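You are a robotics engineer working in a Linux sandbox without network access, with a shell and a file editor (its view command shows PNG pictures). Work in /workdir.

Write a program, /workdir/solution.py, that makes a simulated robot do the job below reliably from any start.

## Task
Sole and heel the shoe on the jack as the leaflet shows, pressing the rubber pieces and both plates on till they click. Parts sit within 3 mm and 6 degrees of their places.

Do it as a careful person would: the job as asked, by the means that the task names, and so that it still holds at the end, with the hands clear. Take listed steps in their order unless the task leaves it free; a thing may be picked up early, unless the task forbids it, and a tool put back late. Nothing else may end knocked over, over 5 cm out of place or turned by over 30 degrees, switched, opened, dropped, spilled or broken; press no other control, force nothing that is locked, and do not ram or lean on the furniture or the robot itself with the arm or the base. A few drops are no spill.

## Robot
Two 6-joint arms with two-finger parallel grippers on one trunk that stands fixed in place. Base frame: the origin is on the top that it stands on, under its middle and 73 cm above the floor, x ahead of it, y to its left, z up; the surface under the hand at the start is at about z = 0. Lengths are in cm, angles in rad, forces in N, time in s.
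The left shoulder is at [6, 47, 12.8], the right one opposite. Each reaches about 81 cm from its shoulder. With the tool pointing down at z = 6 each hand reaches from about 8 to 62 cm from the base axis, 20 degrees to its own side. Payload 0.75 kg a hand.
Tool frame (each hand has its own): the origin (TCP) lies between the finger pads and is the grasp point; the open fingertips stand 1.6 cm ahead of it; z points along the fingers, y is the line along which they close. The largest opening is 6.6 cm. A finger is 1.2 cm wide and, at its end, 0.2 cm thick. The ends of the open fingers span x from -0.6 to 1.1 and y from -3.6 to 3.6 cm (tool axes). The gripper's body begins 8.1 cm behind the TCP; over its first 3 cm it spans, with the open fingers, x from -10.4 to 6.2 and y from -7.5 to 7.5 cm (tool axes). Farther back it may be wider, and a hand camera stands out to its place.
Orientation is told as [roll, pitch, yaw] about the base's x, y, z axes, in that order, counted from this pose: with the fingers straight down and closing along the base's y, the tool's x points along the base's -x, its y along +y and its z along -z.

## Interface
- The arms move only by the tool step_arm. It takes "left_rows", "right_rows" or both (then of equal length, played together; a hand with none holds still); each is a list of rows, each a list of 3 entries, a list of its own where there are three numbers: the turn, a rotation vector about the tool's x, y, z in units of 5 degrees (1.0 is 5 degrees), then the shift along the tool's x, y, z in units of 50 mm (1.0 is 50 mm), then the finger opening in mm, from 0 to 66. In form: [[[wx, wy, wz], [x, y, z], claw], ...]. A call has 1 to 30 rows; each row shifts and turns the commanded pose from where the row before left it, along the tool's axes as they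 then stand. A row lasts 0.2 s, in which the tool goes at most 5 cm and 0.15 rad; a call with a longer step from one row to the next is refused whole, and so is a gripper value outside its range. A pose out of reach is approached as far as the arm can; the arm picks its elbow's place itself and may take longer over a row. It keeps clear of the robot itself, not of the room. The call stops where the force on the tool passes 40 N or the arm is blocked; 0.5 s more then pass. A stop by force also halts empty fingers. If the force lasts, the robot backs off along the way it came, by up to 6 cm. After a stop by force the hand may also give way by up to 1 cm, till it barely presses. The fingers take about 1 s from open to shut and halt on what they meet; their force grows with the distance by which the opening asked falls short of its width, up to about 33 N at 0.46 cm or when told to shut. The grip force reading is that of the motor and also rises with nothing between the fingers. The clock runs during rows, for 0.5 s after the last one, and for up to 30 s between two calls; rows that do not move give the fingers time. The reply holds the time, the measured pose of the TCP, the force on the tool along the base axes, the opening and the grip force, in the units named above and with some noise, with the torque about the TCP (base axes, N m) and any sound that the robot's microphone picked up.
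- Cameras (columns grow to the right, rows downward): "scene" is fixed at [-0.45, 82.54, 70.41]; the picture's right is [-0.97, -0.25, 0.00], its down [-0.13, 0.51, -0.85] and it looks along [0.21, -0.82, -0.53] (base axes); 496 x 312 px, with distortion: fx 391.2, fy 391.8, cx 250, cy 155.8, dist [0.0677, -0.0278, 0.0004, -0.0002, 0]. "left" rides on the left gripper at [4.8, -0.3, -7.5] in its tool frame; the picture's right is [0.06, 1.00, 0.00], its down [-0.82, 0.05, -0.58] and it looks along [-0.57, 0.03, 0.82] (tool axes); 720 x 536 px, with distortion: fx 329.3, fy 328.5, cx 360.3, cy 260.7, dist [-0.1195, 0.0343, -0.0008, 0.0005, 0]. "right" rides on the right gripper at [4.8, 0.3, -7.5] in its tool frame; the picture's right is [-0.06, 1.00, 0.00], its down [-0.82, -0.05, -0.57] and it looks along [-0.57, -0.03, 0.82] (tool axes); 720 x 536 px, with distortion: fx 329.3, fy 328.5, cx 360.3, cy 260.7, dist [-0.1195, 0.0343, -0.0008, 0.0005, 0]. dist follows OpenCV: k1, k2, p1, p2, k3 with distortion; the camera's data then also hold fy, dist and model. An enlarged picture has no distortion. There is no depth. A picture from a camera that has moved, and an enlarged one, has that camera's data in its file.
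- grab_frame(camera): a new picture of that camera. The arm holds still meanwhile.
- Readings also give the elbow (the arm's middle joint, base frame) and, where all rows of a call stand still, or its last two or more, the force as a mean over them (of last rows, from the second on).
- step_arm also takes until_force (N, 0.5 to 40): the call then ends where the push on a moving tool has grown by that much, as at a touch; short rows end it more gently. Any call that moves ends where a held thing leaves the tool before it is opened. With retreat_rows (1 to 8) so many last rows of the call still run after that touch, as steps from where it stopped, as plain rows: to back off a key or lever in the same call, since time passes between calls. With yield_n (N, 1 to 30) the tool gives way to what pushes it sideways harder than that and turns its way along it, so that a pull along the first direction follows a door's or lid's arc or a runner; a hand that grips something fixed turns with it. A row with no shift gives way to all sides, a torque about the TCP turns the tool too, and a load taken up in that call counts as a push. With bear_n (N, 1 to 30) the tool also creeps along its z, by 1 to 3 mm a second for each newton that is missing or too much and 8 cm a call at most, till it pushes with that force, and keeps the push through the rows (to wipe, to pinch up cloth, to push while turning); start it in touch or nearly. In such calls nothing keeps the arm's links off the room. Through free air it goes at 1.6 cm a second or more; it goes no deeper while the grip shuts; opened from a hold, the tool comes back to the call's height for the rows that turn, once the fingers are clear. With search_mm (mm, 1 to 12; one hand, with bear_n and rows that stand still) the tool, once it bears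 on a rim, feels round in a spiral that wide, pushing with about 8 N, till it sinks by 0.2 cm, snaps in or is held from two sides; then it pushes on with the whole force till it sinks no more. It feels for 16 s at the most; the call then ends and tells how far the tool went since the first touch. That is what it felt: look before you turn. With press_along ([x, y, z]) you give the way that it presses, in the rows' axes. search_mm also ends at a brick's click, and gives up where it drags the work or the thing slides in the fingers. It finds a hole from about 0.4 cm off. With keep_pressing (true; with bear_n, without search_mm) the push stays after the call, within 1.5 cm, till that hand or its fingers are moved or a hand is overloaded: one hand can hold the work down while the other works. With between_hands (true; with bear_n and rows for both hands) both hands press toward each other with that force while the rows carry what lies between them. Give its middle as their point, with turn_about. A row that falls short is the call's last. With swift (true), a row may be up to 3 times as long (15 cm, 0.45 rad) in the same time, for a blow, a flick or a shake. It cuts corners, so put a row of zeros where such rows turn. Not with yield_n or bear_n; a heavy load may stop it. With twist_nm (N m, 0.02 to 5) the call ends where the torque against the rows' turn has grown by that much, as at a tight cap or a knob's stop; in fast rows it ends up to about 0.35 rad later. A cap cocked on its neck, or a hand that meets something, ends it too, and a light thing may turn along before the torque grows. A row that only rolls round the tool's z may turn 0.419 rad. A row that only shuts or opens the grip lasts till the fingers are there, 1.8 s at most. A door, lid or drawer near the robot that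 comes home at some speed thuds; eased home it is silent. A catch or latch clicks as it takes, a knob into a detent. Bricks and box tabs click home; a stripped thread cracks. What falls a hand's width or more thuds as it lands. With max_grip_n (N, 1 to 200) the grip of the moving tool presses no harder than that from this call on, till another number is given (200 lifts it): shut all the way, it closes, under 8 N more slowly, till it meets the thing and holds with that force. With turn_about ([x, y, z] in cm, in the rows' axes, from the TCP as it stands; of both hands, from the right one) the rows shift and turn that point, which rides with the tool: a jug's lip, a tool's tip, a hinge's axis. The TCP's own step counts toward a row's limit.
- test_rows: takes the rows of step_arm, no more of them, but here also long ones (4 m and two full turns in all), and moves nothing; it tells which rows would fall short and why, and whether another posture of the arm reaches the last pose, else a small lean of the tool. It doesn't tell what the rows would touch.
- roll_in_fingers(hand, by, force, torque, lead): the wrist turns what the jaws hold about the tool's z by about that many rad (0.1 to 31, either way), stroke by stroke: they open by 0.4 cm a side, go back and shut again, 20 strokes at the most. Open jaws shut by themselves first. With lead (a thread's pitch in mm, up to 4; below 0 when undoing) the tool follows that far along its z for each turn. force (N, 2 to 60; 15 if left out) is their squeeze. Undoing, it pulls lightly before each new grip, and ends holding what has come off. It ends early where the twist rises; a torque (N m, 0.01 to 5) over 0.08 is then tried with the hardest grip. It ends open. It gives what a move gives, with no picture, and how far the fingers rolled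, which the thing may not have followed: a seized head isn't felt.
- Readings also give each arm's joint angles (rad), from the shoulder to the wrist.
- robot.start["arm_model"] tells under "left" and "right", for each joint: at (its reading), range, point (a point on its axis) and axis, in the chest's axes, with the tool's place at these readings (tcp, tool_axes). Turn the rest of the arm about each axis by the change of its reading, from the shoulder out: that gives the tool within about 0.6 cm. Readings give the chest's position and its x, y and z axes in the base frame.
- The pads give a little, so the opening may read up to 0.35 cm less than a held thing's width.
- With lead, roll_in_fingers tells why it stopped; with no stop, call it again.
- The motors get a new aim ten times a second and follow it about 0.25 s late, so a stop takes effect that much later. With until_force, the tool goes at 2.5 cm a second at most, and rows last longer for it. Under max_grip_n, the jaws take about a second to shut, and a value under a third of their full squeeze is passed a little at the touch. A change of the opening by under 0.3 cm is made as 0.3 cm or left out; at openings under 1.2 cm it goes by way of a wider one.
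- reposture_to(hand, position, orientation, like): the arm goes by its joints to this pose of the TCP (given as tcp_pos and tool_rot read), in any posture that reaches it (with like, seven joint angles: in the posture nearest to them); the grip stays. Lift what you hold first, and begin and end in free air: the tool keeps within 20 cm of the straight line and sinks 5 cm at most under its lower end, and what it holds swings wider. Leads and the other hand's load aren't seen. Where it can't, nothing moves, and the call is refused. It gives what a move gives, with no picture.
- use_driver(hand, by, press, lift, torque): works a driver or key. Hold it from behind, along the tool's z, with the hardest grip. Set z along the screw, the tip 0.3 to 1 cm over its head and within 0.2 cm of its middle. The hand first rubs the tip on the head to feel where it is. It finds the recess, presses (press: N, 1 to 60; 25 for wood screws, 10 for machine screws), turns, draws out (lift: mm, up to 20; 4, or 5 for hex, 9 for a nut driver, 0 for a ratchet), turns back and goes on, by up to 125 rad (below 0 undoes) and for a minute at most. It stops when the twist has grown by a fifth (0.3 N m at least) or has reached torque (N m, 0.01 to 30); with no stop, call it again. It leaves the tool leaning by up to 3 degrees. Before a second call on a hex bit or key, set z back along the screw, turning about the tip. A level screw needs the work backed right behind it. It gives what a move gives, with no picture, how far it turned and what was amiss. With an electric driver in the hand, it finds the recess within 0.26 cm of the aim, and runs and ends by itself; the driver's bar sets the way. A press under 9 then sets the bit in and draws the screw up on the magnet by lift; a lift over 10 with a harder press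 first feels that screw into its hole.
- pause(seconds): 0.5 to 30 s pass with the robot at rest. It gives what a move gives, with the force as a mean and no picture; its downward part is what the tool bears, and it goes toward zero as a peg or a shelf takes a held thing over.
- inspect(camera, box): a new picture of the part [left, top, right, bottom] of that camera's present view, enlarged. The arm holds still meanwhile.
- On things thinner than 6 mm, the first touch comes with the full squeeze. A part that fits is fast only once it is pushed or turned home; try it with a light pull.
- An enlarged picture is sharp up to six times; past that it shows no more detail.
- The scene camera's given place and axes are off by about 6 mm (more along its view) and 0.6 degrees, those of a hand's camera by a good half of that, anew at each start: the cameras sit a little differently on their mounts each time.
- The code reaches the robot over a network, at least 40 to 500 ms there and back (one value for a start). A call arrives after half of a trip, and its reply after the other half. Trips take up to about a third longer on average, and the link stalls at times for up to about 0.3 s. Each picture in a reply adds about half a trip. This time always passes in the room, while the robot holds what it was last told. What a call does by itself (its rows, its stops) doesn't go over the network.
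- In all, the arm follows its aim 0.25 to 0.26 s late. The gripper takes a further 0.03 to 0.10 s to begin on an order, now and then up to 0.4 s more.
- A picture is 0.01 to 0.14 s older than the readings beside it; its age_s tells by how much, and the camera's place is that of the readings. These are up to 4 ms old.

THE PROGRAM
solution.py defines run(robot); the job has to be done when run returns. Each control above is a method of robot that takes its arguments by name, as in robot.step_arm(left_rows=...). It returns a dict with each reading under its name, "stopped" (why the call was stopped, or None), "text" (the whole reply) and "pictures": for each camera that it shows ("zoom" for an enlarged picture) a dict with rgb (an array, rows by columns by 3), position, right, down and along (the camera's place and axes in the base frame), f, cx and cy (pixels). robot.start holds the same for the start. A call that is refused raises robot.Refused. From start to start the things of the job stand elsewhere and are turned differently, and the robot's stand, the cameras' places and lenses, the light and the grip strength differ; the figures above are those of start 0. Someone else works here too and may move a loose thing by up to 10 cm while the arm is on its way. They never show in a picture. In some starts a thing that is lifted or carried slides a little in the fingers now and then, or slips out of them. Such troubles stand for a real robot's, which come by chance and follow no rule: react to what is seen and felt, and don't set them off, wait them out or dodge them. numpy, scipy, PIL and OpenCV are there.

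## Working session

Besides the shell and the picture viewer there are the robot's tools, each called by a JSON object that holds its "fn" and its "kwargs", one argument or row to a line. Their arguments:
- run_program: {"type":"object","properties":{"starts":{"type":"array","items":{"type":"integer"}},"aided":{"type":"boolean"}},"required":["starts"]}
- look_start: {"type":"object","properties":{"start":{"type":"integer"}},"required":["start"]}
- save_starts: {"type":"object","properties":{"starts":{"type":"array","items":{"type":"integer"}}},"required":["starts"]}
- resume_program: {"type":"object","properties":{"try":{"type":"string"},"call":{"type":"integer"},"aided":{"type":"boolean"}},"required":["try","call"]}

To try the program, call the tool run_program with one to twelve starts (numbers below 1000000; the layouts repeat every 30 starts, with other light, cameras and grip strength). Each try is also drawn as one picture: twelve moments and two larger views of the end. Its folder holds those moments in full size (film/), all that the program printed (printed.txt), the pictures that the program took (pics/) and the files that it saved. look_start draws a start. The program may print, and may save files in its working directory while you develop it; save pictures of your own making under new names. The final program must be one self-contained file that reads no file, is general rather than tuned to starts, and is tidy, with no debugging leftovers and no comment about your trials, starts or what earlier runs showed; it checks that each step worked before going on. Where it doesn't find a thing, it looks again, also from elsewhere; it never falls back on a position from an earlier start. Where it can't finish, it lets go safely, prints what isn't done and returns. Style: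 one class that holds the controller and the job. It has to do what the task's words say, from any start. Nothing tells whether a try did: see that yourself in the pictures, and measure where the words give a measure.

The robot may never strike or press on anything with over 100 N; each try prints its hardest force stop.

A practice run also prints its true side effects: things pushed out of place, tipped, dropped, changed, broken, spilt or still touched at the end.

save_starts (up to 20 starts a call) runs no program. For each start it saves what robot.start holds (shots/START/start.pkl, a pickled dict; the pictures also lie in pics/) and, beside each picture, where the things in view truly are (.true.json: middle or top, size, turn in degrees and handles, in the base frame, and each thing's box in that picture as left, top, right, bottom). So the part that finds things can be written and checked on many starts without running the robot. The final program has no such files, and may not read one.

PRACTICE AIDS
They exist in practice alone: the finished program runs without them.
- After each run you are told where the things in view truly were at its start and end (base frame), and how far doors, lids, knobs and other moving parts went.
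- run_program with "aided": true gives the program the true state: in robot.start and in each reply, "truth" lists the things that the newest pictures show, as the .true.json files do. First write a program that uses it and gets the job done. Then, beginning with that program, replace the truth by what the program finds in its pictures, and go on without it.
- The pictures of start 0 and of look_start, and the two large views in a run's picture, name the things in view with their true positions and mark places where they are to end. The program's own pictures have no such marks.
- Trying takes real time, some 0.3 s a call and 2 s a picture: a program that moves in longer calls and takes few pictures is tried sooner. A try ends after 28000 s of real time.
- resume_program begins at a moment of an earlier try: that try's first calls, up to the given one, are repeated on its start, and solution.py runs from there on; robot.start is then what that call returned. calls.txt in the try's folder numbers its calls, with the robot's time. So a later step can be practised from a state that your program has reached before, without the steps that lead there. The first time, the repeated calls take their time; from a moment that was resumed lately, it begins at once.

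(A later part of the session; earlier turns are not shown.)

View /workdir/runs/020_start0/film.png

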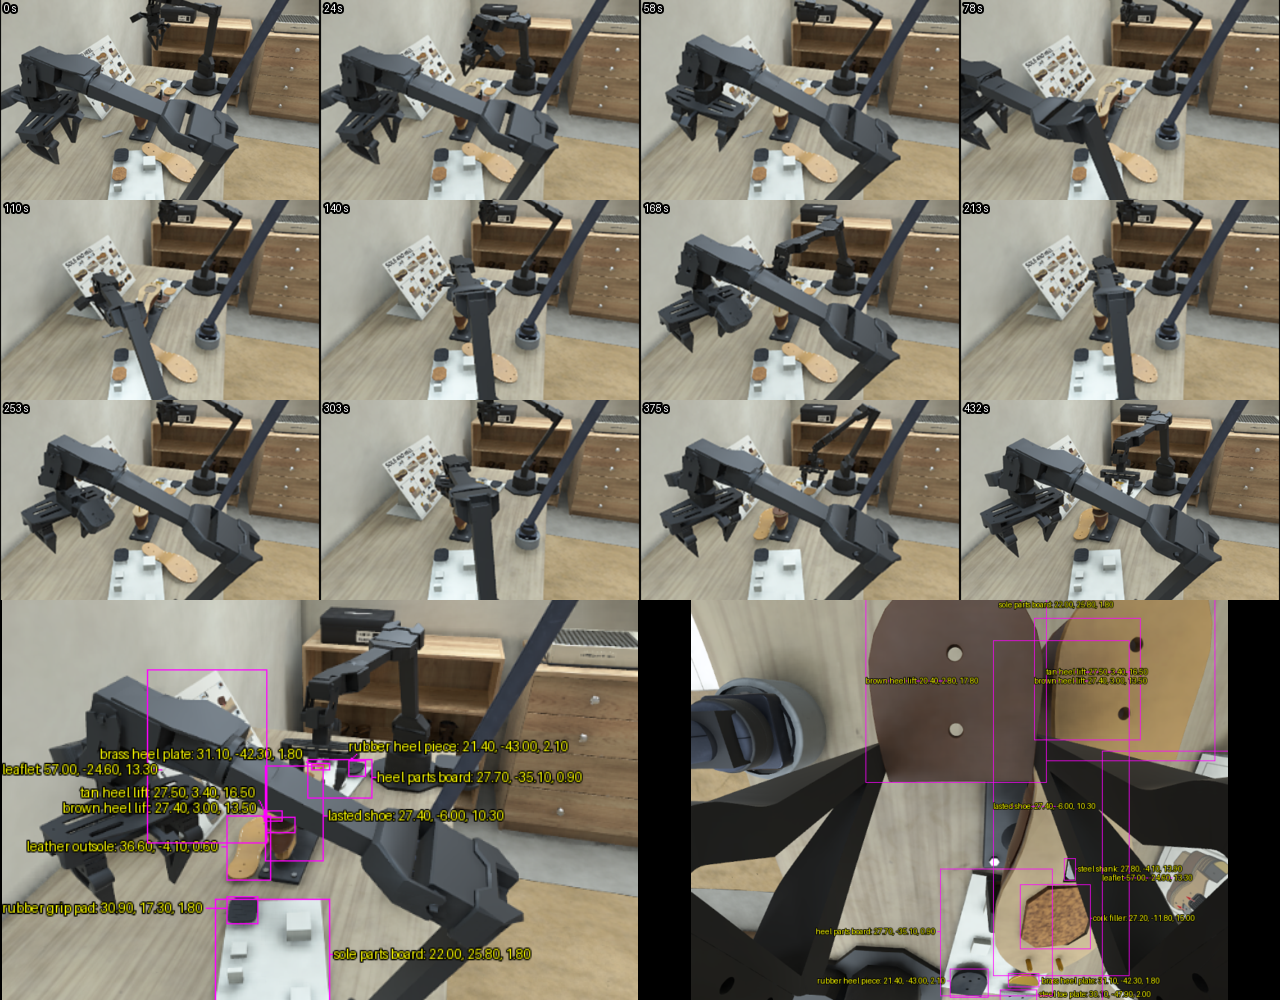

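```bash
cd /workdir && ls && ls src && wc -l src/*.py
```

```text
__pycache__
an10.py
ba0.py
ba1.pkl
ba1.py
ba2.pkl
ba2.py
build.py
cams8.pkl
cob.py
dev.py
edge.py
err1.py
err2.py
err3.py
fing.py
fits14.pkl
fk.py
hook.py
lay.py
lay2.py
ld.py
lg.sh
mont.py
parts0.py
parts1.pkl
parts1.py
parts2.py
pics
plot.py
refine.py
resume.txt
runs
shank.pkl
shoeviews.pkl
shots
sole.pkl
solution.py
src
start0
surv.pkl
sv.py
t.py
t2.py
t3.py
t4.py
tf.py
tf2.py
tf3.py
tp2.py
tplan.py
v
vis.py
a_base.py
b_shapes.py
c_vision.py
d_control.py
e_job.py
x_collect.py
x_first.py
x_fric.py
x_touch.py
  158 src/a_base.py
  204 src/b_shapes.py
  294 src/c_vision.py
  447 src/d_control.py
  411 src/e_job.py
   31 src/x_collect.py
   13 src/x_first.py
   33 src/x_fric.py
   21 src/x_touch.py
 1612 total
```

```bash
cd /workdir && cat src/a_base.py src/b_shapes.py
```

```text
"""Sole and heel the shoe on the jack, in the order of the leaflet.

Every thing is found by fitting its known outline to the edges in the hand cameras' pictures.
The shoe also serves as the target on which both arms calibrate their own joints. Lengths are
in cm, angles in rad, and poses are 4 x 4 matrices. A twist is a small motion: a turn about
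a pivot, then a shift, both along the base axes.
"""
import itertools
from types import SimpleNamespace as Record

import cv2
import numpy as np
from numpy.linalg import inv, norm
from scipy.ndimage import gaussian_filter1d
from scipy.optimize import lsq_linear
from scipy.spatial.transform import Rotation

# ---------------------------------------------------------------------------- rigid motions


def shift(x=0.0, y=0.0, z=0.0):
    pose = np.eye(4)
    pose[:3, 3] = x, y, z
    return pose


def turn(x=0.0, y=0.0, z=0.0):
    pose = np.eye(4)
    pose[:3, :3] = cv2.Rodrigues(np.array([x, y, z], float))[0]
    return pose


def turn_of(pose):
    return Rotation.from_matrix(pose[:3, :3]).as_rotvec()


def carry(pose, points):
    return np.asarray(points, float) @ pose[:3, :3].T + pose[:3, 3]


def twisted(pose, twist, pivot):
    return shift(*(pivot + twist[3:])) @ turn(*twist[:3]) @ shift(*-pivot) @ pose


def twist_between(start, end, pivot):
    motion = end @ inv(start)
    return np.r_[turn_of(motion), carry(motion, pivot) - pivot]


def slant(pose):
    """Angle between a frame's z and the vertical."""
    return np.arccos(np.clip(pose[2, 2], -1, 1))


def unit(vectors):
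    return vectors / (norm(vectors, axis=-1, keepdims=True) + 1e-12)


# ---------------------------------------------------------------------------- the arms
# The "tool" frame has the TCP's axes and lies midway between the ends of the fingers.

DOWN = np.diag([-1.0, 1.0, -1.0, 1.0])
TIPS = shift(0.4, 0.0, 1.6)
ELBOW_OFFSET, UPPER_ARM, FOREARM, HAND = 5.955, 30.0, 30.0, 19.97
LOWEST = np.array([-1.9, -1.5, 0.5, -2.9, 0.2, -2.95])
HIGHEST = np.array([1.9, 1.15, 2.85, 2.9, 2.1, 2.95])
OPEN = 6.6


def shoulder(side):
    return np.array([6.0, -47.0 * side, 12.8])


def links(side, q):
    """Frames of the upper arm, the forearm and the TCP; side is +1 right, -1 left."""
    upper = shift(*shoulder(side)) @ turn(z=side * q[0]) @ turn(y=q[1])
    fore = upper @ shift(ELBOW_OFFSET, 0, UPPER_ARM) @ turn(y=q[2])
    wrist = fore @ shift(z=FOREARM) @ turn(z=side * q[3]) @ turn(y=q[4]) @ turn(z=side * q[5])
    return upper, fore, wrist @ shift(z=HAND)


def forward(side, q):
    return links(side, q)[2]


def inverse(side, tcp):
    """Joint angles for a TCP pose, elbow up; a pose that is too far gives an elbow out of range."""
    wrist = tcp[:3, 3] - HAND * tcp[:3, 2] - shoulder(side)
    upper = np.hypot(ELBOW_OFFSET, UPPER_ARM)
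    crook = np.arctan2(ELBOW_OFFSET, UPPER_ARM)
    bend = np.arccos(np.clip((wrist @ wrist - upper**2 - FOREARM**2) / (2 * upper * FOREARM), -1, 0.97))
    waist = np.arctan2(wrist[1], wrist[0])
    lean = np.arctan2(norm(wrist[:2]), wrist[2]) - crook
    lean -= np.arctan2(FOREARM * np.sin(bend), upper + FOREARM * np.cos(bend))
    rest = (turn(z=waist) @ turn(y=lean + bend + crook)).T @ tcp
    return np.array([side * waist, lean, bend + crook, side * np.arctan2(rest[1, 2], rest[0, 2]),
                     np.arccos(np.clip(rest[2, 2], -1, 1)), side * np.arctan2(rest[2, 1], -rest[2, 0])])


def in_range(q, margin=0.0):
    return bool(np.all(q > LOWEST + margin) and np.all(q < HIGHEST - margin))


def lead(side, q, sense):
    """How far each joint's command must run ahead to overcome weight and friction."""
    reach = norm(forward(side, q)[:2, 3] - shoulder(side)[:2])
    rising = np.array([0.002, 0.004 - 0.00019 * reach, -0.001, 0.002, 0.0, 0.002])
    falling = np.array([-0.002, -0.011 - 0.00057 * reach, -0.012, 0.0, -0.005, -0.001])
    return np.where(sense > 0, rising, falling)


def tcp_of(reply, name):
    pose = shift(*reply[name + "_tcp_pos"])
    pose[:3, :3] = Rotation.from_euler("xyz", reply[name + "_tool_rot"]).as_matrix()
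    return pose @ DOWN


def camera_of(picture):
    pose = shift(*picture["position"])
    axes = np.c_[picture["right"], picture["down"], picture["along"]]
    pose[:3, :3] = Rotation.from_matrix(axes).as_matrix()
    return pose


def both_fingers(points, opening):
    """Points given for one finger, with y counted outward from its pad, on both fingers."""
    points = np.asarray(points, float) + [0, opening / 2, 0]
    return np.vstack([points, points * [1, -1, 1]])


FINGER_EDGES = [((0.5, 0, 0), (-0.5, 0, 0), 8), ((-0.5, 0, 0), (-2.156, 0.46, -4.6), 30),
                ((0.5, 0.165, 0), (1.013, 1.325, -2.6), 30)]
FINGER_HULL = [(0.5, 0, 0), (-0.5, 0, 0), (0.5, 0.17, 0), (-2.8, 0.5, -6), (1.02, 1.35, -2.6),
               (1.7, 2.2, -4.5), (2.8, 2.2, -6.5), (2.6, 0.5, -6.5), (-2.2, 0.2, -8), (2.0, 2.2, -8)]
FINGER_POINTS = [(x * (0.5 + 0.35 * d), y * (0.2 + 0.42 * d) + 0.08 * d * (1 - y), -d)
                 for d in (0, 0.8, 1.8, 3.2, 5) for x in (-1, 1) for y in (0, 1)]
BODY_BALLS = np.array([(0, y, -10.8, 2.4) for y in (-5.7, -2, 2, 5.7)]
                      + [(-9.4, y, -13.4, 2.3) for y in (-0.8, 0.8)]
                      + [(-5.5, 0, -14.5, 1.8), (5, 0, -9.8, 1.3), (0, 0, -15, 3.2), (0, 0, -21, 3.6)])
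ARM_BALLS = [np.array([(0, 0, z) for z in (18, 24, 30)]),
             np.array([(0, 0, z) for z in (0, 6, 12, 18, 24)])]
ARM_RADIUS = 3.6


def block(pose, low, high):
    """An obstacle: the box between two corners that are given in the frame of pose."""
    low, high = np.array(low, float), np.array(high, float)
    return inv(pose @ shift(*(low + high) / 2)), (high - low) / 2


def gaps(blocks, points):
    """Distance of each point from the nearest block, negative inside."""
    frames = np.array([frame for frame, _ in blocks])
    halves = np.array([half for _, half in blocks])
    local = points @ frames[:, :3, :3].transpose(0, 2, 1) + frames[:, None, :3, 3]
    beyond = np.abs(local) - halves[:, None]
    return (norm(np.maximum(beyond, 0), axis=2) + np.minimum(beyond.max(axis=2), 0)).min(axis=0)


# ---------------------------------------------------------------------------- the shoe and its parts
# Shoe frame: origin under the middle of the shoe at the height of the heel seat, x to the toe.

SEAT_HEIGHT = 13.35
STATIONS = -12.5 * np.cos(np.arange(25) * np.pi / 24)
INNER_SIDE = [-0.4, -0.92, -1.6, -2.21, -2.71, -3.03, -3.095, -3.055, -2.905, -2.65, -2.46, -2.66, -3.085,
              -3.62, -4.18, -4.48, -4.51, -4.465, -4.3, -3.89, -3.33, -2.7, -2.05, -1.41, -0.97]
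OUTER_SIDE = [0.41, 0.915, 1.595, 2.205, 2.695, 3.01, 3.075, 3.04, 2.99, 3.01, 3.115, 3.42, 3.755,
              4.1, 4.42, 4.51, 4.33, 4.1, 3.735, 3.14, 2.42, 1.66, 0.93, 0.24, -0.21]
HEEL_PINS = [(-9.997, -0.004), (-7.367, -0.004)]
TOE_PINS = [(10.618, 0.758), (10.618, -1.635)]
PAD_HOLES = [(3.54, -0.04), (7.73, -0.04)]
BRASS_HOLES = [(-10.946, 1.295), (-10.946, -1.303)]
PIN_RADIUS, HEEL_PIN_TOP, TOE_PIN_TOP = 0.19, 2.95, 2.65


def rise(x):
    """Height of the bare shoe over its heel seat."""
    return np.interp(x, [-5.24, -3.975, 0.25, 1.52], [0.0, 0.185, 1.62, 1.805])


def sole_outline(end=12.5):
    x = np.r_[STATIONS[STATIONS < end], end]
    return np.vstack([np.c_[x, np.interp(x, STATIONS, INNER_SIDE)],
                      np.c_[x, np.interp(x, STATIONS, OUTER_SIDE)][::-1]])


def rounded(middle, half_length, half_width, corner, steps=1, rear=None):
    """A rectangle whose corners are cut off in so many steps along a circle."""
    points = []
    radii = (corner, rear or corner, rear or corner, corner)
    for quarter, (sign, corner) in enumerate(zip(((1, 1), (-1, 1), (-1, -1), (1, -1)), radii)):
        angle = (quarter + np.linspace(0, 1, steps + 1)) * np.pi / 2
        centre = np.multiply(sign, (half_length - corner, half_width - corner))
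        points.append(centre + corner * np.c_[np.cos(angle), np.sin(angle)])
    return np.vstack(points) + middle


def holes(places, radius=0.25):
    return [rounded(place, radius, radius, radius, 3) for place in places]


def sample(polygon, height, spacing):
    """Points along a polygon that lies on a surface, and the directions of its sides there."""
    points, along = [], []
    for start, end in zip(polygon, np.roll(polygon, -1, axis=0)):
        length = norm(end - start)
        count = int(np.ceil(length / spacing - 1e-6))
        points += [start + (end - start) * (k + 0.5) / count for k in range(count)]
        along += [unit(end - start)] * count
    points, along = np.array(points), np.array(along)
    slope = (height(points[:, 0] + 0.01 * along[:, 0]) - height(points[:, 0])) / 0.01
    return np.c_[points, height(points[:, 0])], unit(np.c_[along, slope])


def slab(name, outline, thick, level=0.0, bent=False, marks=(), spacing=0.2, grips=(), **more):
    """A flat part, drawn counterclockwise in the shoe frame where it belongs.

    Its own frame lies in the middle of its underside. marks are holes or hollows in its faces, grips
    the lines (x, y, direction) across which it may be pinched. More may be told: colour (mean and
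    spread of its tone against the table's), lies (how it may rest on a table), twins (turns that
    leave it the same), entries (heights over its seat at which it engages), pegs (their length),
    bite (least height of the fingertips over its underside), presses (where to press for the click).
    """
    outline = np.array(outline, float)
    middle = (outline.min(axis=0) + outline.max(axis=0)) / 2
    base = rise(middle[0]) if bent else 0.0

    def height(x):
        return rise(x + middle[0]) - base if bent else np.zeros_like(x)

    def slope(x):
        return (height(x + 0.05) - height(x - 0.05)) / 0.1

    def pinch(x, y, direction):
        frame = shift(*(x, y) - middle) @ turn(z=direction)
        local = carry(inv(frame), rim)
        span = local[np.abs(local[:, 0]) < 0.5, 1]
        x, y, _ = carry(frame, (0, (span.max() + span.min()) / 2, 0))
        return shift(x, y, height(x)) @ turn(y=-np.arctan(slope(x))) @ turn(z=direction), np.ptp(span)

    outline = outline - middle
    rim, along = sample(outline, height, spacing)
    out = unit(np.c_[along[:, 1], -along[:, 0], np.zeros(len(rim))])
    sector = np.round(np.arctan2(out[:, 1], out[:, 0]) / (np.pi / 2)).astype(int) % 4
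    lines = [sample(np.array(mark) - middle, height, spacing) for mark in marks]
    inner = np.vstack([rim[:: len(rim) // 12, :2] * [k, k - 0.15] for k in (0.4, 0.75)])
    usual = dict(pins=[], pieces=[], colour=None, shiny=False, lies=[np.eye(4)], twins=[np.eye(4)], pegs=0.0, bite=0.05, presses=[])
    return Record(name=name, outline=outline, thick=thick, height=height, rim=rim, along=along, out=out,
                  up=unit(np.c_[-slope(rim[:, 0]), np.zeros(len(rim)), np.ones(len(rim))]), sector=sector,
                  weight=len(rim) / 4 / np.bincount(sector)[sector],
                  marks=np.vstack([np.zeros((0, 3))] + [points for points, _ in lines]),
                  marks_along=np.vstack([np.zeros((0, 3))] + [way for _, way in lines]),
                  inner=np.c_[inner, height(inner[:, 0]) + thick], size=norm(rim, axis=1).max(),
                  grips=[pinch(*line) for line in grips], seat=shift(*middle, level + base), **{**usual, **more})


def half_turns(thick, *axes):
    return [np.eye(4)] + [shift(z=thick / 2) @ turn(*np.pi * np.eye(3)[axis]) @ shift(z=-thick / 2) for axis in axes]


def under(part, pose, points, margin=0.0):
    """Which of some points lie within a part's outline, seen from above."""
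    outline = carry(pose, part.rim)[:, :2].astype(np.float32)
    return np.array([cv2.pointPolygonTest(outline, (float(x), float(y)), True) > -margin for x, y, _ in points], bool)


def blocks_of(part, pose, depth=0.0):
    """Boxes that enclose a part, slice by slice, and what lies so deep under it."""
    x = part.rim[:, 0]
    cuts = np.linspace(x.min(), x.max(), int(np.ptp(x) / 1.8) + 2)
    found = []
    for start, end in zip(cuts, cuts[1:]):
        low, high = part.height(np.array([start, end]))
        frame = shift(start, 0, low) @ turn(y=-np.arctan2(high - low, end - start))
        across = part.rim[(x > start - 0.1) & (x < end + 0.1), 1]
        found.append(block(pose @ frame, (0, across.min(), -depth),
                           (np.hypot(end - start, high - low), across.max(), part.thick)))
    return found


def holds_of(part):
    """Every way to pinch a part: the tool's pose in its frame, the width there and a cost."""
    found = []
    for rank, (frame, width) in enumerate(part.grips):
        middle = frame @ shift(z=part.thick / 2)
        faces = [(middle @ turn(y=flip), width, part.thick) for flip in (0, np.pi)]
        faces += [(middle @ turn(x=roll), part.thick, width / 2) for roll in (np.pi / 2, -np.pi / 2) if width < 2]
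        for (face, across, depth), side, tilt in itertools.product(faces, (0, np.pi), np.arange(-0.84, 0.85, 0.12)):
            corner = shift(-0.4 * np.tanh(tilt / 0.3), 0, part.bite - depth / 2 + 0.5 * abs(np.sin(tilt)))
            found.append(Record(tool=face @ turn(z=side) @ corner @ turn(y=tilt) @ DOWN, width=across,
                                up=face[:3, 2], cost=0.15 * rank + 1.5 * tilt**2))
    return found


TAN = (0.13, -0.2, 0.03), (0.03, 0.06, 0.17)
BROWN = (0.16, 0.018, -0.45), (0.035, 0.035, 0.18)
BLACK = (-0.115, 0.213, -0.88), (0.03, 0.035, 0.22)
STEEL = (-0.105, 0.185, 0.15), (0.03, 0.04, 0.35)
WHITE = (-0.09, 0.15, 0.3), (0.03, 0.04, 0.2)
HEEL_GRIPS = [(-6.1, 0, 0.05), (-7.2, 0, 0.03)]

SHOE = slab("shoe", sole_outline(), 0.0, bent=True, spacing=0.3,
            marks=[rounded((5.88, -0.062), 2.965, 2.467, 1.193), rounded((-1.863, 0.38), 4.49, 0.77, 0.0)])
SHOE.pins = [carry(inv(SHOE.seat), [(x, y, rise(x)), (x, y, top)])
             for places, top in ((HEEL_PINS, HEEL_PIN_TOP), (TOE_PINS, TOE_PIN_TOP)) for x, y in places]
SHANK = slab("steel shank", rounded((-1.863, 0.38), 4.4, 0.7, 0.29), 0.3, -0.3, bent=True, spacing=0.12,
             grips=[(x, 0.38, 0) for x in (-1.863, -0.7, -3.0)], colour=STEEL, shiny=True, twins=half_turns(0.3, 1),
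             lies=[turn(y=0.24), turn(x=np.pi / 2) @ turn(y=0.24), turn(x=-np.pi / 2) @ turn(y=0.24)],
             entries=[0.3], bite=-0.03)
CORK = slab("cork filler", rounded((5.88, -0.062), 2.895, 2.395, 1.19), 0.4, 1.405,
            grips=[(5.88, -0.062, k * np.pi / 2) for k in (0, 1)] + [(5.88 + x, -0.062, 0) for x in (-1.1, 1.1)],
            colour=((0.21, -0.225, -0.27), (0.04, 0.05, 0.2)), twins=half_turns(0.4, 0, 1, 2), entries=[0.4], bite=0.1)
OUTSOLE = slab("leather outsole", sole_outline(), 0.5, 0.0, bent=True, spacing=0.3,
               marks=holes(HEEL_PINS + TOE_PINS + PAD_HOLES), grips=[(-3.8, 0, 0.09), (-2.7, 0, 0.0), (-5.2, 0, 0.08), (-7.2, 0, 0.03)], colour=TAN,
               lies=[turn(y=0.1)], entries=[HEEL_PIN_TOP, TOE_PIN_TOP - 1.805])
LIFTS = [slab(f"{kind} heel lift", sole_outline(-5.38), 0.5, level, marks=holes(HEEL_PINS, 0.28), grips=HEEL_GRIPS,
              colour=colour, entries=[HEEL_PIN_TOP - level])
         for level, (kind, colour) in zip((0.5, 1.0, 1.5, 2.0), [("brown", BROWN), ("tan", TAN)] * 2)]
RUBBER = slab("rubber heel piece", sole_outline(-5.38), 0.6, 2.5, marks=holes(HEEL_PINS + BRASS_HOLES),
              grips=HEEL_GRIPS, colour=BLACK, entries=[HEEL_PIN_TOP - 2.5], presses=[(0.26, 0)])
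BRASS = slab("brass heel plate", [(-12.28, 0.87), (-12.28, -0.87), (-11.95, -1.43), (-11.45, -1.95), (-10.9, -2.32),
                                  (-10.25, -2.6), (-9.65, -2.735), (-9.65, 2.735), (-10.25, 2.6), (-10.9, 2.32),
                                  (-11.45, 1.95), (-11.95, 1.43)], 0.4, 3.1, spacing=0.15,
             grips=[(-11, 0, np.pi / 2), (-9.9, 0, 0)], colour=((0.12, -0.75, 0.0), (0.1, 0.25, 0.35)),
             shiny=True, entries=[0.4], pegs=0.4, presses=[(0, 0)])
PAD = slab("rubber grip pad", rounded((5.635, -0.04), 3.295, 2.69, 1.8, 4, 1.37), 0.4, 2.305,
           grips=[(x, 0, 0) for x in (5.5, 4.4, 6.6)], colour=BLACK, entries=[0.45], pegs=0.45, presses=[(0, 0)])
TOE = slab("steel toe plate", [(9.63, -3.72), (10.45, -3.25), (11.1, -2.77), (11.55, -2.32), (11.97, -1.85),
                               (12.345, -1.22), (12.345, 0.0), (11.97, 0.73), (11.55, 1.29), (11.1, 1.82),
                               (10.45, 2.44), (9.63, 3.035)], 0.4, 2.305, marks=holes(TOE_PINS), spacing=0.15,
           grips=[(11, -0.6, np.pi / 2)], colour=STEEL, shiny=True, entries=[TOE_PIN_TOP - 2.305], presses=[(-0.37, -0.1)])
LEAFLET_ORDER = [SHANK, CORK, OUTSOLE, *LIFTS, RUBBER, BRASS, PAD, TOE]

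# The boards' posts: corners (x, y, x, y) and height.
SOLE_POSTS = [(3.3, -6.7, 7.7, -2.3, 3.6), (-10.3, -6.05, -7.2, -2.95, 1.8), (-5.1, 4.8, -4.1, 7.2, 3.6),
              (-12.9, 4.8, -11.9, 7.2, 1.8), (-0.1, 4.7, 3.1, 7.3, 1.8), (9.3, 4.7, 12.1, 7.3, 1.8)]
BOARD = slab("board", rounded((0, 0), 14, 9, 0.0), 0.8, spacing=0.4, colour=WHITE)
POSTS = Record(rim=None, marks=np.zeros((0, 3)), marks_along=np.zeros((0, 3)), pins=[], pieces=[
    (post, post.seat) for post in (slab("post", [(a, b), (c, b), (c, d), (a, d)], 0.0, top) for a, b, c, d, top in SOLE_POSTS)])
LEAFLET = slab("leaflet", rounded((0, 0), 21, 14.1, 0.0), 0.0, spacing=0.7)
LEAFLET_FACE = shift(0, -4.82, 13.25) @ turn(x=np.radians(70))


def assembly(placed):
    """The shoe with some (part, pose in the shoe frame) on it, less the edges that these cover."""
    layers = [(SHOE, SHOE.seat)] + placed
    pieces = []
    for k, (part, pose) in enumerate(layers):
        rim, marks = np.ones(len(part.rim), bool), np.ones(len(part.marks), bool)
        for later in layers[k + 1:]:
            if later[0] is not SHANK and later[0] is not CORK:
                rim &= ~under(*later, carry(pose, part.rim), 0.3)
                marks &= ~under(*later, carry(pose, part.marks), 0.1)
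        if part is not SHANK and part is not CORK and rim.any():
            changes = dict(weight=part.weight * rim, marks=part.marks[marks], marks_along=part.marks_along[marks], pins=[])
            pieces.append((Record(**{**vars(part), **changes}), pose))
    pins = []
    for foot, top in (carry(SHOE.seat, pin) for pin in SHOE.pins):
        foot[2] += sum(part.thick for part, pose in placed if under(part, pose, [foot])[0])
        if top[2] > foot[2] + 0.3:
            pins.append((foot, top))
    return Record(rim=None, marks=np.zeros((0, 3)), marks_along=np.zeros((0, 3)), pieces=pieces, pins=pins)
```

```bash
cd /workdir && cat src/c_vision.py
```

```text
# ---------------------------------------------------------------------------- seeing


def project(view, points):
    local = carry(inv(view.pose), points)
    return view.centre + view.f * local[:, :2] / np.maximum(local[:, 2:], 0.5)


def pixels_at(image, places):
    places = np.clip(places, -1e4, 1e4).astype(np.float32).reshape(len(places), -1, 2)
    return cv2.remap(image, places, None, cv2.INTER_LINEAR, borderMode=cv2.BORDER_REPLICATE)


def in_sight(view, points):
    return pixels_at(view.hidden, project(view, points))[:, 0] == 0


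def hide(view, polygon, margin):
    """Mark what lies behind a polygon of pixels, so that no edge is taken from there."""
    polygon = np.clip(polygon, -1e4, 1e4).astype(np.int32)
    cv2.fillPoly(view.hidden, [polygon], 255)
    cv2.polylines(view.hidden, [polygon], True, 255, 2 * int(margin))


def hide_part(view, part, pose):
    for z in (0.0, part.thick):
        hide(view, project(view, carry(pose, part.rim + [0, 0, z])), 5)


def rim_edges(part, eye, f):
    """The edges of a part's rim that a camera at eye can tell apart, as (points, directions, weights)."""
    sight = eye - part.rim
    distance = norm(sight, axis=1)
    over = (sight * part.up).sum(axis=1) > part.thick / 2
    apart = (sight * part.out).sum(axis=1) / distance * part.thick * f / distance
    behind = apart > (4 if part.shiny else 0.7)
    crease = ~behind | (apart > 4)
    shares = (1.0, 0.4) if part.shiny else (0.3, 1.0)
    for shown, top, weight in ((crease, over, np.where(behind, shares[0], 1.0)), (behind, ~over, shares[1])):
        shown = shown & (part.weight > 0)
        yield (part.rim + np.outer(top, [0, 0, part.thick]))[shown], part.along[shown], (part.weight * weight)[shown]


def pin_edges(foot, top, eye):
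    ball = top - [0, 0, PIN_RADIUS]
    ray = unit(ball - eye)
    across = unit(np.cross(ray, top - foot))
    beyond = np.cross(across, ray)
    angle = np.linspace(0, np.pi, 9)[:, None]
    yield (ball + PIN_RADIUS * (np.cos(angle) * across + np.sin(angle) * beyond),
           np.cos(angle) * beyond - np.sin(angle) * across, np.ones(9))
    drops = np.outer(np.arange(0.1, (ball - foot)[2] - 0.1, 0.15), [0, 0, 1])
    for sign in (-1, 1):
        yield ball + sign * PIN_RADIUS * across - drops, unit(drops), np.ones(len(drops))


def edges(part, eye, f):
    """All edges of a model for a camera at eye (in its frame): points, directions and weights."""
    found = [(part.marks, part.marks_along, np.ones(len(part.marks)))]
    if part.rim is not None:
        found = [(part.marks + [0, 0, part.thick * (eye[2] > 0)], *found[0][1:]), *rim_edges(part, eye, f)]
    for foot, top in part.pins:
        found += pin_edges(foot, top, eye)
    for piece, pose in part.pieces:
        points, along, weight = edges(piece, carry(inv(pose), eye), f)
        found.append((carry(pose, points), along @ pose[:3, :3].T, weight))
    return [np.concatenate(column) for column in zip(*found)]


def nearest_edges(view, points, along, reach):
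    """For each model point, the image edge across it: normal, distance in pixels, strength."""
    place = project(view, points)
    way = unit(project(view, points + 0.01 * along) - place)
    normal = np.c_[way[:, 1], -way[:, 0]]
    steps = np.arange(-reach - 2, reach + 2.01, 0.5)
    lines = place[:, None] + steps[:, None] * normal[:, None]
    strips = [pixels_at(view.image, lines + k * way[:, None]) for k in (-1.5, 0.0, 1.5)]
    slope = 2 * norm(gaussian_filter1d(sum(strips) / 3, 1.2, axis=1, order=1), axis=2)
    drift = norm(gaussian_filter1d(strips[2] - strips[0], 1.2, axis=1), axis=2) / 3
    peak = (slope > np.roll(slope, 1, axis=1)) & (slope >= np.roll(slope, -1, axis=1))
    peak &= (slope > view.faint) & (slope > 1.5 * drift) & (np.abs(steps) <= reach)
    peak &= pixels_at(view.hidden, lines) == 0
    merit = peak * np.sqrt(slope) * np.exp(-0.5 * (steps / (0.6 * reach)) ** 2)
    best, each = merit.argmax(axis=1).clip(1, len(steps) - 2), np.arange(len(points))
    before, at, after = (slope[each, best + k] for k in (-1, 0, 1))
    distance = steps[best] + 0.25 * (before - after) / np.minimum(before - 2 * at + after, -1e-6)
    found = merit.max(axis=1) > 0
    return normal, np.where(found, distance, 0.0), np.where(found, at, 0.0)


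def fit(view, part, guess, spread, reach):
    """Pull a part's edges onto those of the picture.

    spread is how far off the guess may be (a twist), reach how far away in cm edges are sought.
    The result tells the pose, how well the picture fixes it, the share of the edges in sight
    and the share of those that the picture bears out.
    """
    pose, prior = guess, np.diag(1 / np.square(spread))
    scale = view.f / max(norm(guess[:3, 3] - view.pose[:3, 3]), 5.0)
    finest = max(2.0, 0.04 * scale)
    widest = np.clip(reach * scale, finest, 30.0)
    for width in np.r_[widest, np.geomspace(widest, finest, 7), finest]:
        points, along, weight = edges(part, carry(inv(pose), view.pose[:3, 3]), view.f)
        points, along = carry(pose, points), along @ pose[:3, :3].T
        visible = in_sight(view, points)
        normal, distance, strength = nearest_edges(view, points, along, width)
        local = carry(inv(view.pose), points)
        depth = np.maximum(local[:, 2:], 0.5)
        pull = np.c_[normal, -(normal * local[:, :2] / depth).sum(axis=1)] * view.f / depth @ view.pose[:3, :3].T
        rows = np.c_[np.cross(points - pose[:3, 3], pull), pull]
        trust = visible * weight * np.minimum(strength / (3 * view.faint), 1) / (1 + (distance / (0.3 * width)) ** 2)
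        trust /= (0.5 * width) ** 2
        information = rows.T @ (rows * trust[:, None])
        drawn = twist_between(pose, guess, pose[:3, 3])
        step = np.linalg.solve(information + prior, rows.T @ (trust * distance) + prior @ drawn)
        pose = twisted(pose, step, pose[:3, 3])
    borne = (strength > 0) * np.exp(-np.square(distance / (0.5 * finest)))
    seen = (weight * visible).sum()
    return Record(pose=pose, information=information, seen=seen / weight.sum(),
                  support=(weight * visible * borne).sum() / max(seen, 1.0))


def direction_maps(image, blur, faint):
    """Twelve maps of how strongly the picture has an edge whose normal points each way."""
    gx, gy = (cv2.Sobel(image, -1, *order) / 8 for order in ((1, 0), (0, 1)))
    cos2, sin2 = (gx * gx - gy * gy).sum(axis=2), 2 * (gx * gy).sum(axis=2)
    power = np.hypot(cos2, sin2) + 1e-9
    gain = np.minimum(np.sqrt(power) / faint, 1) / power
    cos2, sin2 = (cv2.GaussianBlur(channel * gain, (0, 0), blur) for channel in (cos2, sin2))
    return [cos2 * float(np.cos(2 * a)) + sin2 * float(np.sin(2 * a)) for a in np.arange(12) * np.pi / 12]


def best_shifts(maps, places, kinds, weights, size):
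    """Score of a template at each of size (columns, rows) shifts; places count from the maps' corner."""
    total = np.zeros(size[::-1], np.float32)
    for (x, y), kind, weight in zip(np.round(places).astype(int), kinds, weights):
        cv2.scaleAdd(maps[kind][y:y + size[1], x:x + size[0]], float(weight), total, total)
    return total


def tone(colours):
    """Redness, blueness and brightness, such that a colour cast or an exposure only shifts them."""
    red, green, blue = np.moveaxis(np.log(colours + 8), -1, 0)
    return np.stack([red - green, blue - green, green], axis=-1)


def likeness(view, part, colours):
    if part.colour is None or view.table is None:
        return np.ones(colours.shape[:-1], np.float32)
    mean, spread = part.colour
    return (1 + np.square((tone(colours) - view.table - mean) / spread).sum(axis=-1) / 8) ** -2


def plan_maps(view, part, sheet, shape):
    """The picture laid out on a plane: its direction maps, and last its likeness to a part's colour."""
    local = (inv(view.pose) @ sheet)[:3, [0, 1, 3]]
    warp = np.array([[view.f, 0, view.centre[0]], [0, view.f, view.centre[1]], [0, 0, 1]]) @ local
    finer = view.f * norm(sheet[:3, 0]) / norm(local @ [shape[0] / 2, shape[1] / 2, 1])
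    flags = cv2.INTER_LINEAR | cv2.WARP_INVERSE_MAP
    image = cv2.warpPerspective(cv2.GaussianBlur(view.image, (0, 0), 0.4 * finer), warp, shape, flags=flags)
    blind = cv2.warpPerspective(view.hidden, warp, shape, flags=flags, borderValue=255) > 0
    blind |= np.add.outer(local[2, 1] * np.arange(shape[1]), local[2, 0] * np.arange(shape[0])) + local[2, 2] < 1
    blind = cv2.dilate(blind.astype(np.uint8), np.ones((3, 3))) > 0
    maps = direction_maps(image, 1.0, 2.5 * view.faint) + [likeness(view, part, image)]
    return [np.where(blind, 0.2, layer).astype(np.float32) for layer in maps]


def sweep(view, part, planes, half, yaws, count, lie=np.eye(4)):
    """The likeliest poses of a part that lies on one of some planes, up to half = (x, y) from its origin."""
    scale = min(30 / part.size, 6.0)
    border = int(part.size * scale) + 3
    size = np.round(2 * np.array(half) * scale).astype(int) + 1
    picks = np.searchsorted(np.cumsum(part.weight), (np.arange(48) + 0.5) / 48 * part.weight.sum())
    every = len(part.marks) // 16 + 1
    points = carry(lie, np.vstack([part.rim[picks], part.marks[::every]]) + [0, 0, part.thick])
    along = carry(lie, np.vstack([part.along[picks], part.marks_along[::every]]))
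    inner = carry(lie, part.inner)
    weights = np.r_[np.full(len(points), 1 / len(points)), np.full(len(inner), 0.6 / len(inner))]
    found = []
    for plane in planes:
        sheet = plane @ shift(*-np.array(half) - border / scale, points[:, 2].mean()) @ np.diag([1 / scale] * 3 + [1])
        maps = plan_maps(view, part, sheet, tuple(int(n) for n in size + 2 * border))
        if maps[12].max() < 0.25:
            continue
        for yaw in yaws:
            kinds = np.round((np.arctan2(along[:, 1], along[:, 0]) + yaw) * 12 / np.pi + 6).astype(int) % 12
            places = carry(turn(z=yaw), np.vstack([points, inner]))[:, :2] * scale + border
            score = best_shifts(maps, places, np.r_[kinds, [12] * len(inner)], weights, size)
            for _ in range(count):
                _, value, _, place = cv2.minMaxLoc(score)
                found.append((value, plane @ shift(*np.array(place) / scale - half) @ turn(z=yaw) @ lie))
                cv2.circle(score, place, int(1.5 * scale), -1.0, -1)
    kept = []
    for _, pose in sorted(found, key=lambda entry: -entry[0]):
        if all(departure(part, pose, other) > 0.45 * part.size for other in kept):
            kept.append(pose)
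            if len(kept) == count:
                break
    return kept


def departure(part, pose, other):
    """How far any point of a part's rim lies from where it would at another pose that looks the same."""
    rim = part.rim[::8]
    return min(norm(carry(pose @ twin, rim) - carry(other, rim), axis=1).max() for twin in part.twins)


def judge(view, part, guess, spread, reach):
    """A fit with its merit: how well edges and colour speak for the part being there."""
    result = fit(view, part, guess, spread, reach)
    inner = carry(result.pose, part.inner)
    shown = in_sight(view, inner)
    colour = np.median(likeness(view, part, pixels_at(view.image, project(view, inner))[shown, 0])) if shown.any() else 0
    result.merit = result.support * colour**0.3 * min(1.0, 0.4 + 0.75 * result.seen) * (result.seen > 0.3)
    return result


def search(view, part, planes, half, count=4, lies=None):
    """Fits of a part, at any yaw, on some planes; the best comes first."""
    yaws = np.arange(0, 2 * np.pi, 0.09)
    guesses = [pose for lie in lies or part.lies for pose in sweep(view, part, planes, half, yaws, count, lie)]
    results = [judge(view, part, guess, [0.12] * 3 + [0.8] * 3, 0.3 + 0.06 * part.size) for guess in guesses]
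    return sorted(results, key=lambda result: -result.merit)


def finger_model(opening):
    points = np.vstack([np.linspace(start, end, count + 2)[1:-1] for start, end, count in FINGER_EDGES])
    along = np.vstack([np.tile(unit(np.subtract(end, start)), (count, 1)) for start, end, count in FINGER_EDGES])
    return Record(rim=None, pins=[], pieces=[], marks=both_fingers(points, opening), marks_along=both_fingers(along, 0))


def find_fingers(view, tool, opening):
    """Where the fingers are in a picture, as a fit of the tool frame."""
    model = finger_model(opening)
    points, along = model.marks, model.marks_along
    place = project(view, carry(tool, points))
    way = project(view, carry(tool, points + 0.01 * along)) - place
    kinds = np.round(np.arctan2(way[:, 1], way[:, 0]) * 12 / np.pi + 6).astype(int) % 12
    span = int(0.14 * view.f)
    maps = [np.pad(layer, 400) for layer in direction_maps(view.image, 2.0, 6 * view.faint)]
    score = best_shifts(maps, place + 400 - span, kinds, np.ones(len(kinds)), np.array([2 * span + 1] * 2))
    aside = (np.array(cv2.minMaxLoc(score)[3]) - span) / view.f * 9.5
    guess = shift(*view.pose[:3, :2] @ aside) @ tool
    fits = [fit(view, model, shift(*ahead * view.pose[:3, 2]) @ guess, [0.008] * 3 + [0.4] * 3, 0.3)
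            for ahead in (0.0, -0.5, 0.5)]
    return max(fits, key=lambda result: result.support)



def polish(view, part, best, spread):
    """Jolt a fit in turn along each of its freedoms, to free it from edges that are not the part's."""
    for _ in range(4):
        middle = best.pose[:3, 3]
        ray, axes = middle - view.pose[:3, 3], best.pose[:3, :3].T
        jolts = [np.r_[0, 0, 0, way] for way in (0.1 * part.size * axes[0], 0.2 * axes[1], 0.04 * ray)]
        jolts += [np.r_[0.15 * axis, 0, 0, 0] for axis in axes[:2]]
        tried = [judge(view, part, twisted(best.pose, sign * jolt, middle), spread, 0.15 + 0.04 * part.size)
                 for jolt in jolts for sign in (1, -1)]
        before, best = best, max(tried + [best], key=lambda result: result.merit)
        if best.merit < before.merit + 0.02:
            break
    return best


def recognise(view, part, guess, half):
    """The best fit of a part near where it was last seen, also if it now leans or lies otherwise."""
    spread, place = [0.12] * 3 + [0.6] * 3, shift(*guess[:3, 3])
    guesses = [guess] + sweep(view, part, [guess], (half, half), np.arange(-0.2, 0.21, 0.08), 3)
    guesses += [pose @ turn(z=np.pi) for pose in guesses if part is PAD]
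    results = [judge(view, part, pose, spread, 0.3 + 0.06 * part.size) for pose in guesses]
    leaning = [place @ turn(lean * np.cos(way), lean * np.sin(way)) for lean, step in ((0.3, 1.05), (0.65, 0.7))
               for way in np.arange(0, 6.2, step)]
    for planes in ([place, shift(z=-1.2) @ place], leaning, None):
        best = polish(view, part, max(results, key=lambda result: result.merit), spread)
        if best.merit > 0.66 or planes is None:
            return best
        results = [best] + search(view, part, planes, (half, half), 5)


def absorb(thing, view, result):
    """Take a fit as a thing's pose, bettered by what earlier views told unless it has moved since."""
    pose, middle = result.pose, result.pose[:3, 3]
    ray = middle - view.pose[:3, 3]
    doubt = inv(result.information / 10 + np.diag([20.0] * 3 + [1.0] * 3)) + np.diag([0.012**2] * 3 + [0.0] * 3)
    doubt[3:, 3:] += np.outer(ray, ray) * (0.012 if thing.part is not SHANK else 0.02) ** 2
    if thing.view is not None:
        earlier = min((thing.pose @ twin for twin in thing.part.twins), key=lambda other: norm(other - pose))
        miss = twist_between(pose, earlier, middle)
        moved = min(norm(view.q - thing.view.q), 2.0) if view.arm is thing.view.arm else 2.0
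        both = inv(doubt + thing.doubt + np.diag([(0.002 + 0.003 * moved) ** 2] * 3 + [(0.015 + 0.12 * moved) ** 2] * 3))
        if miss @ both @ miss < 30:
            pose, doubt = twisted(pose, doubt @ both @ miss, middle), doubt - doubt @ both @ doubt
    thing.pose, thing.doubt, thing.view = pose, doubt, view
```

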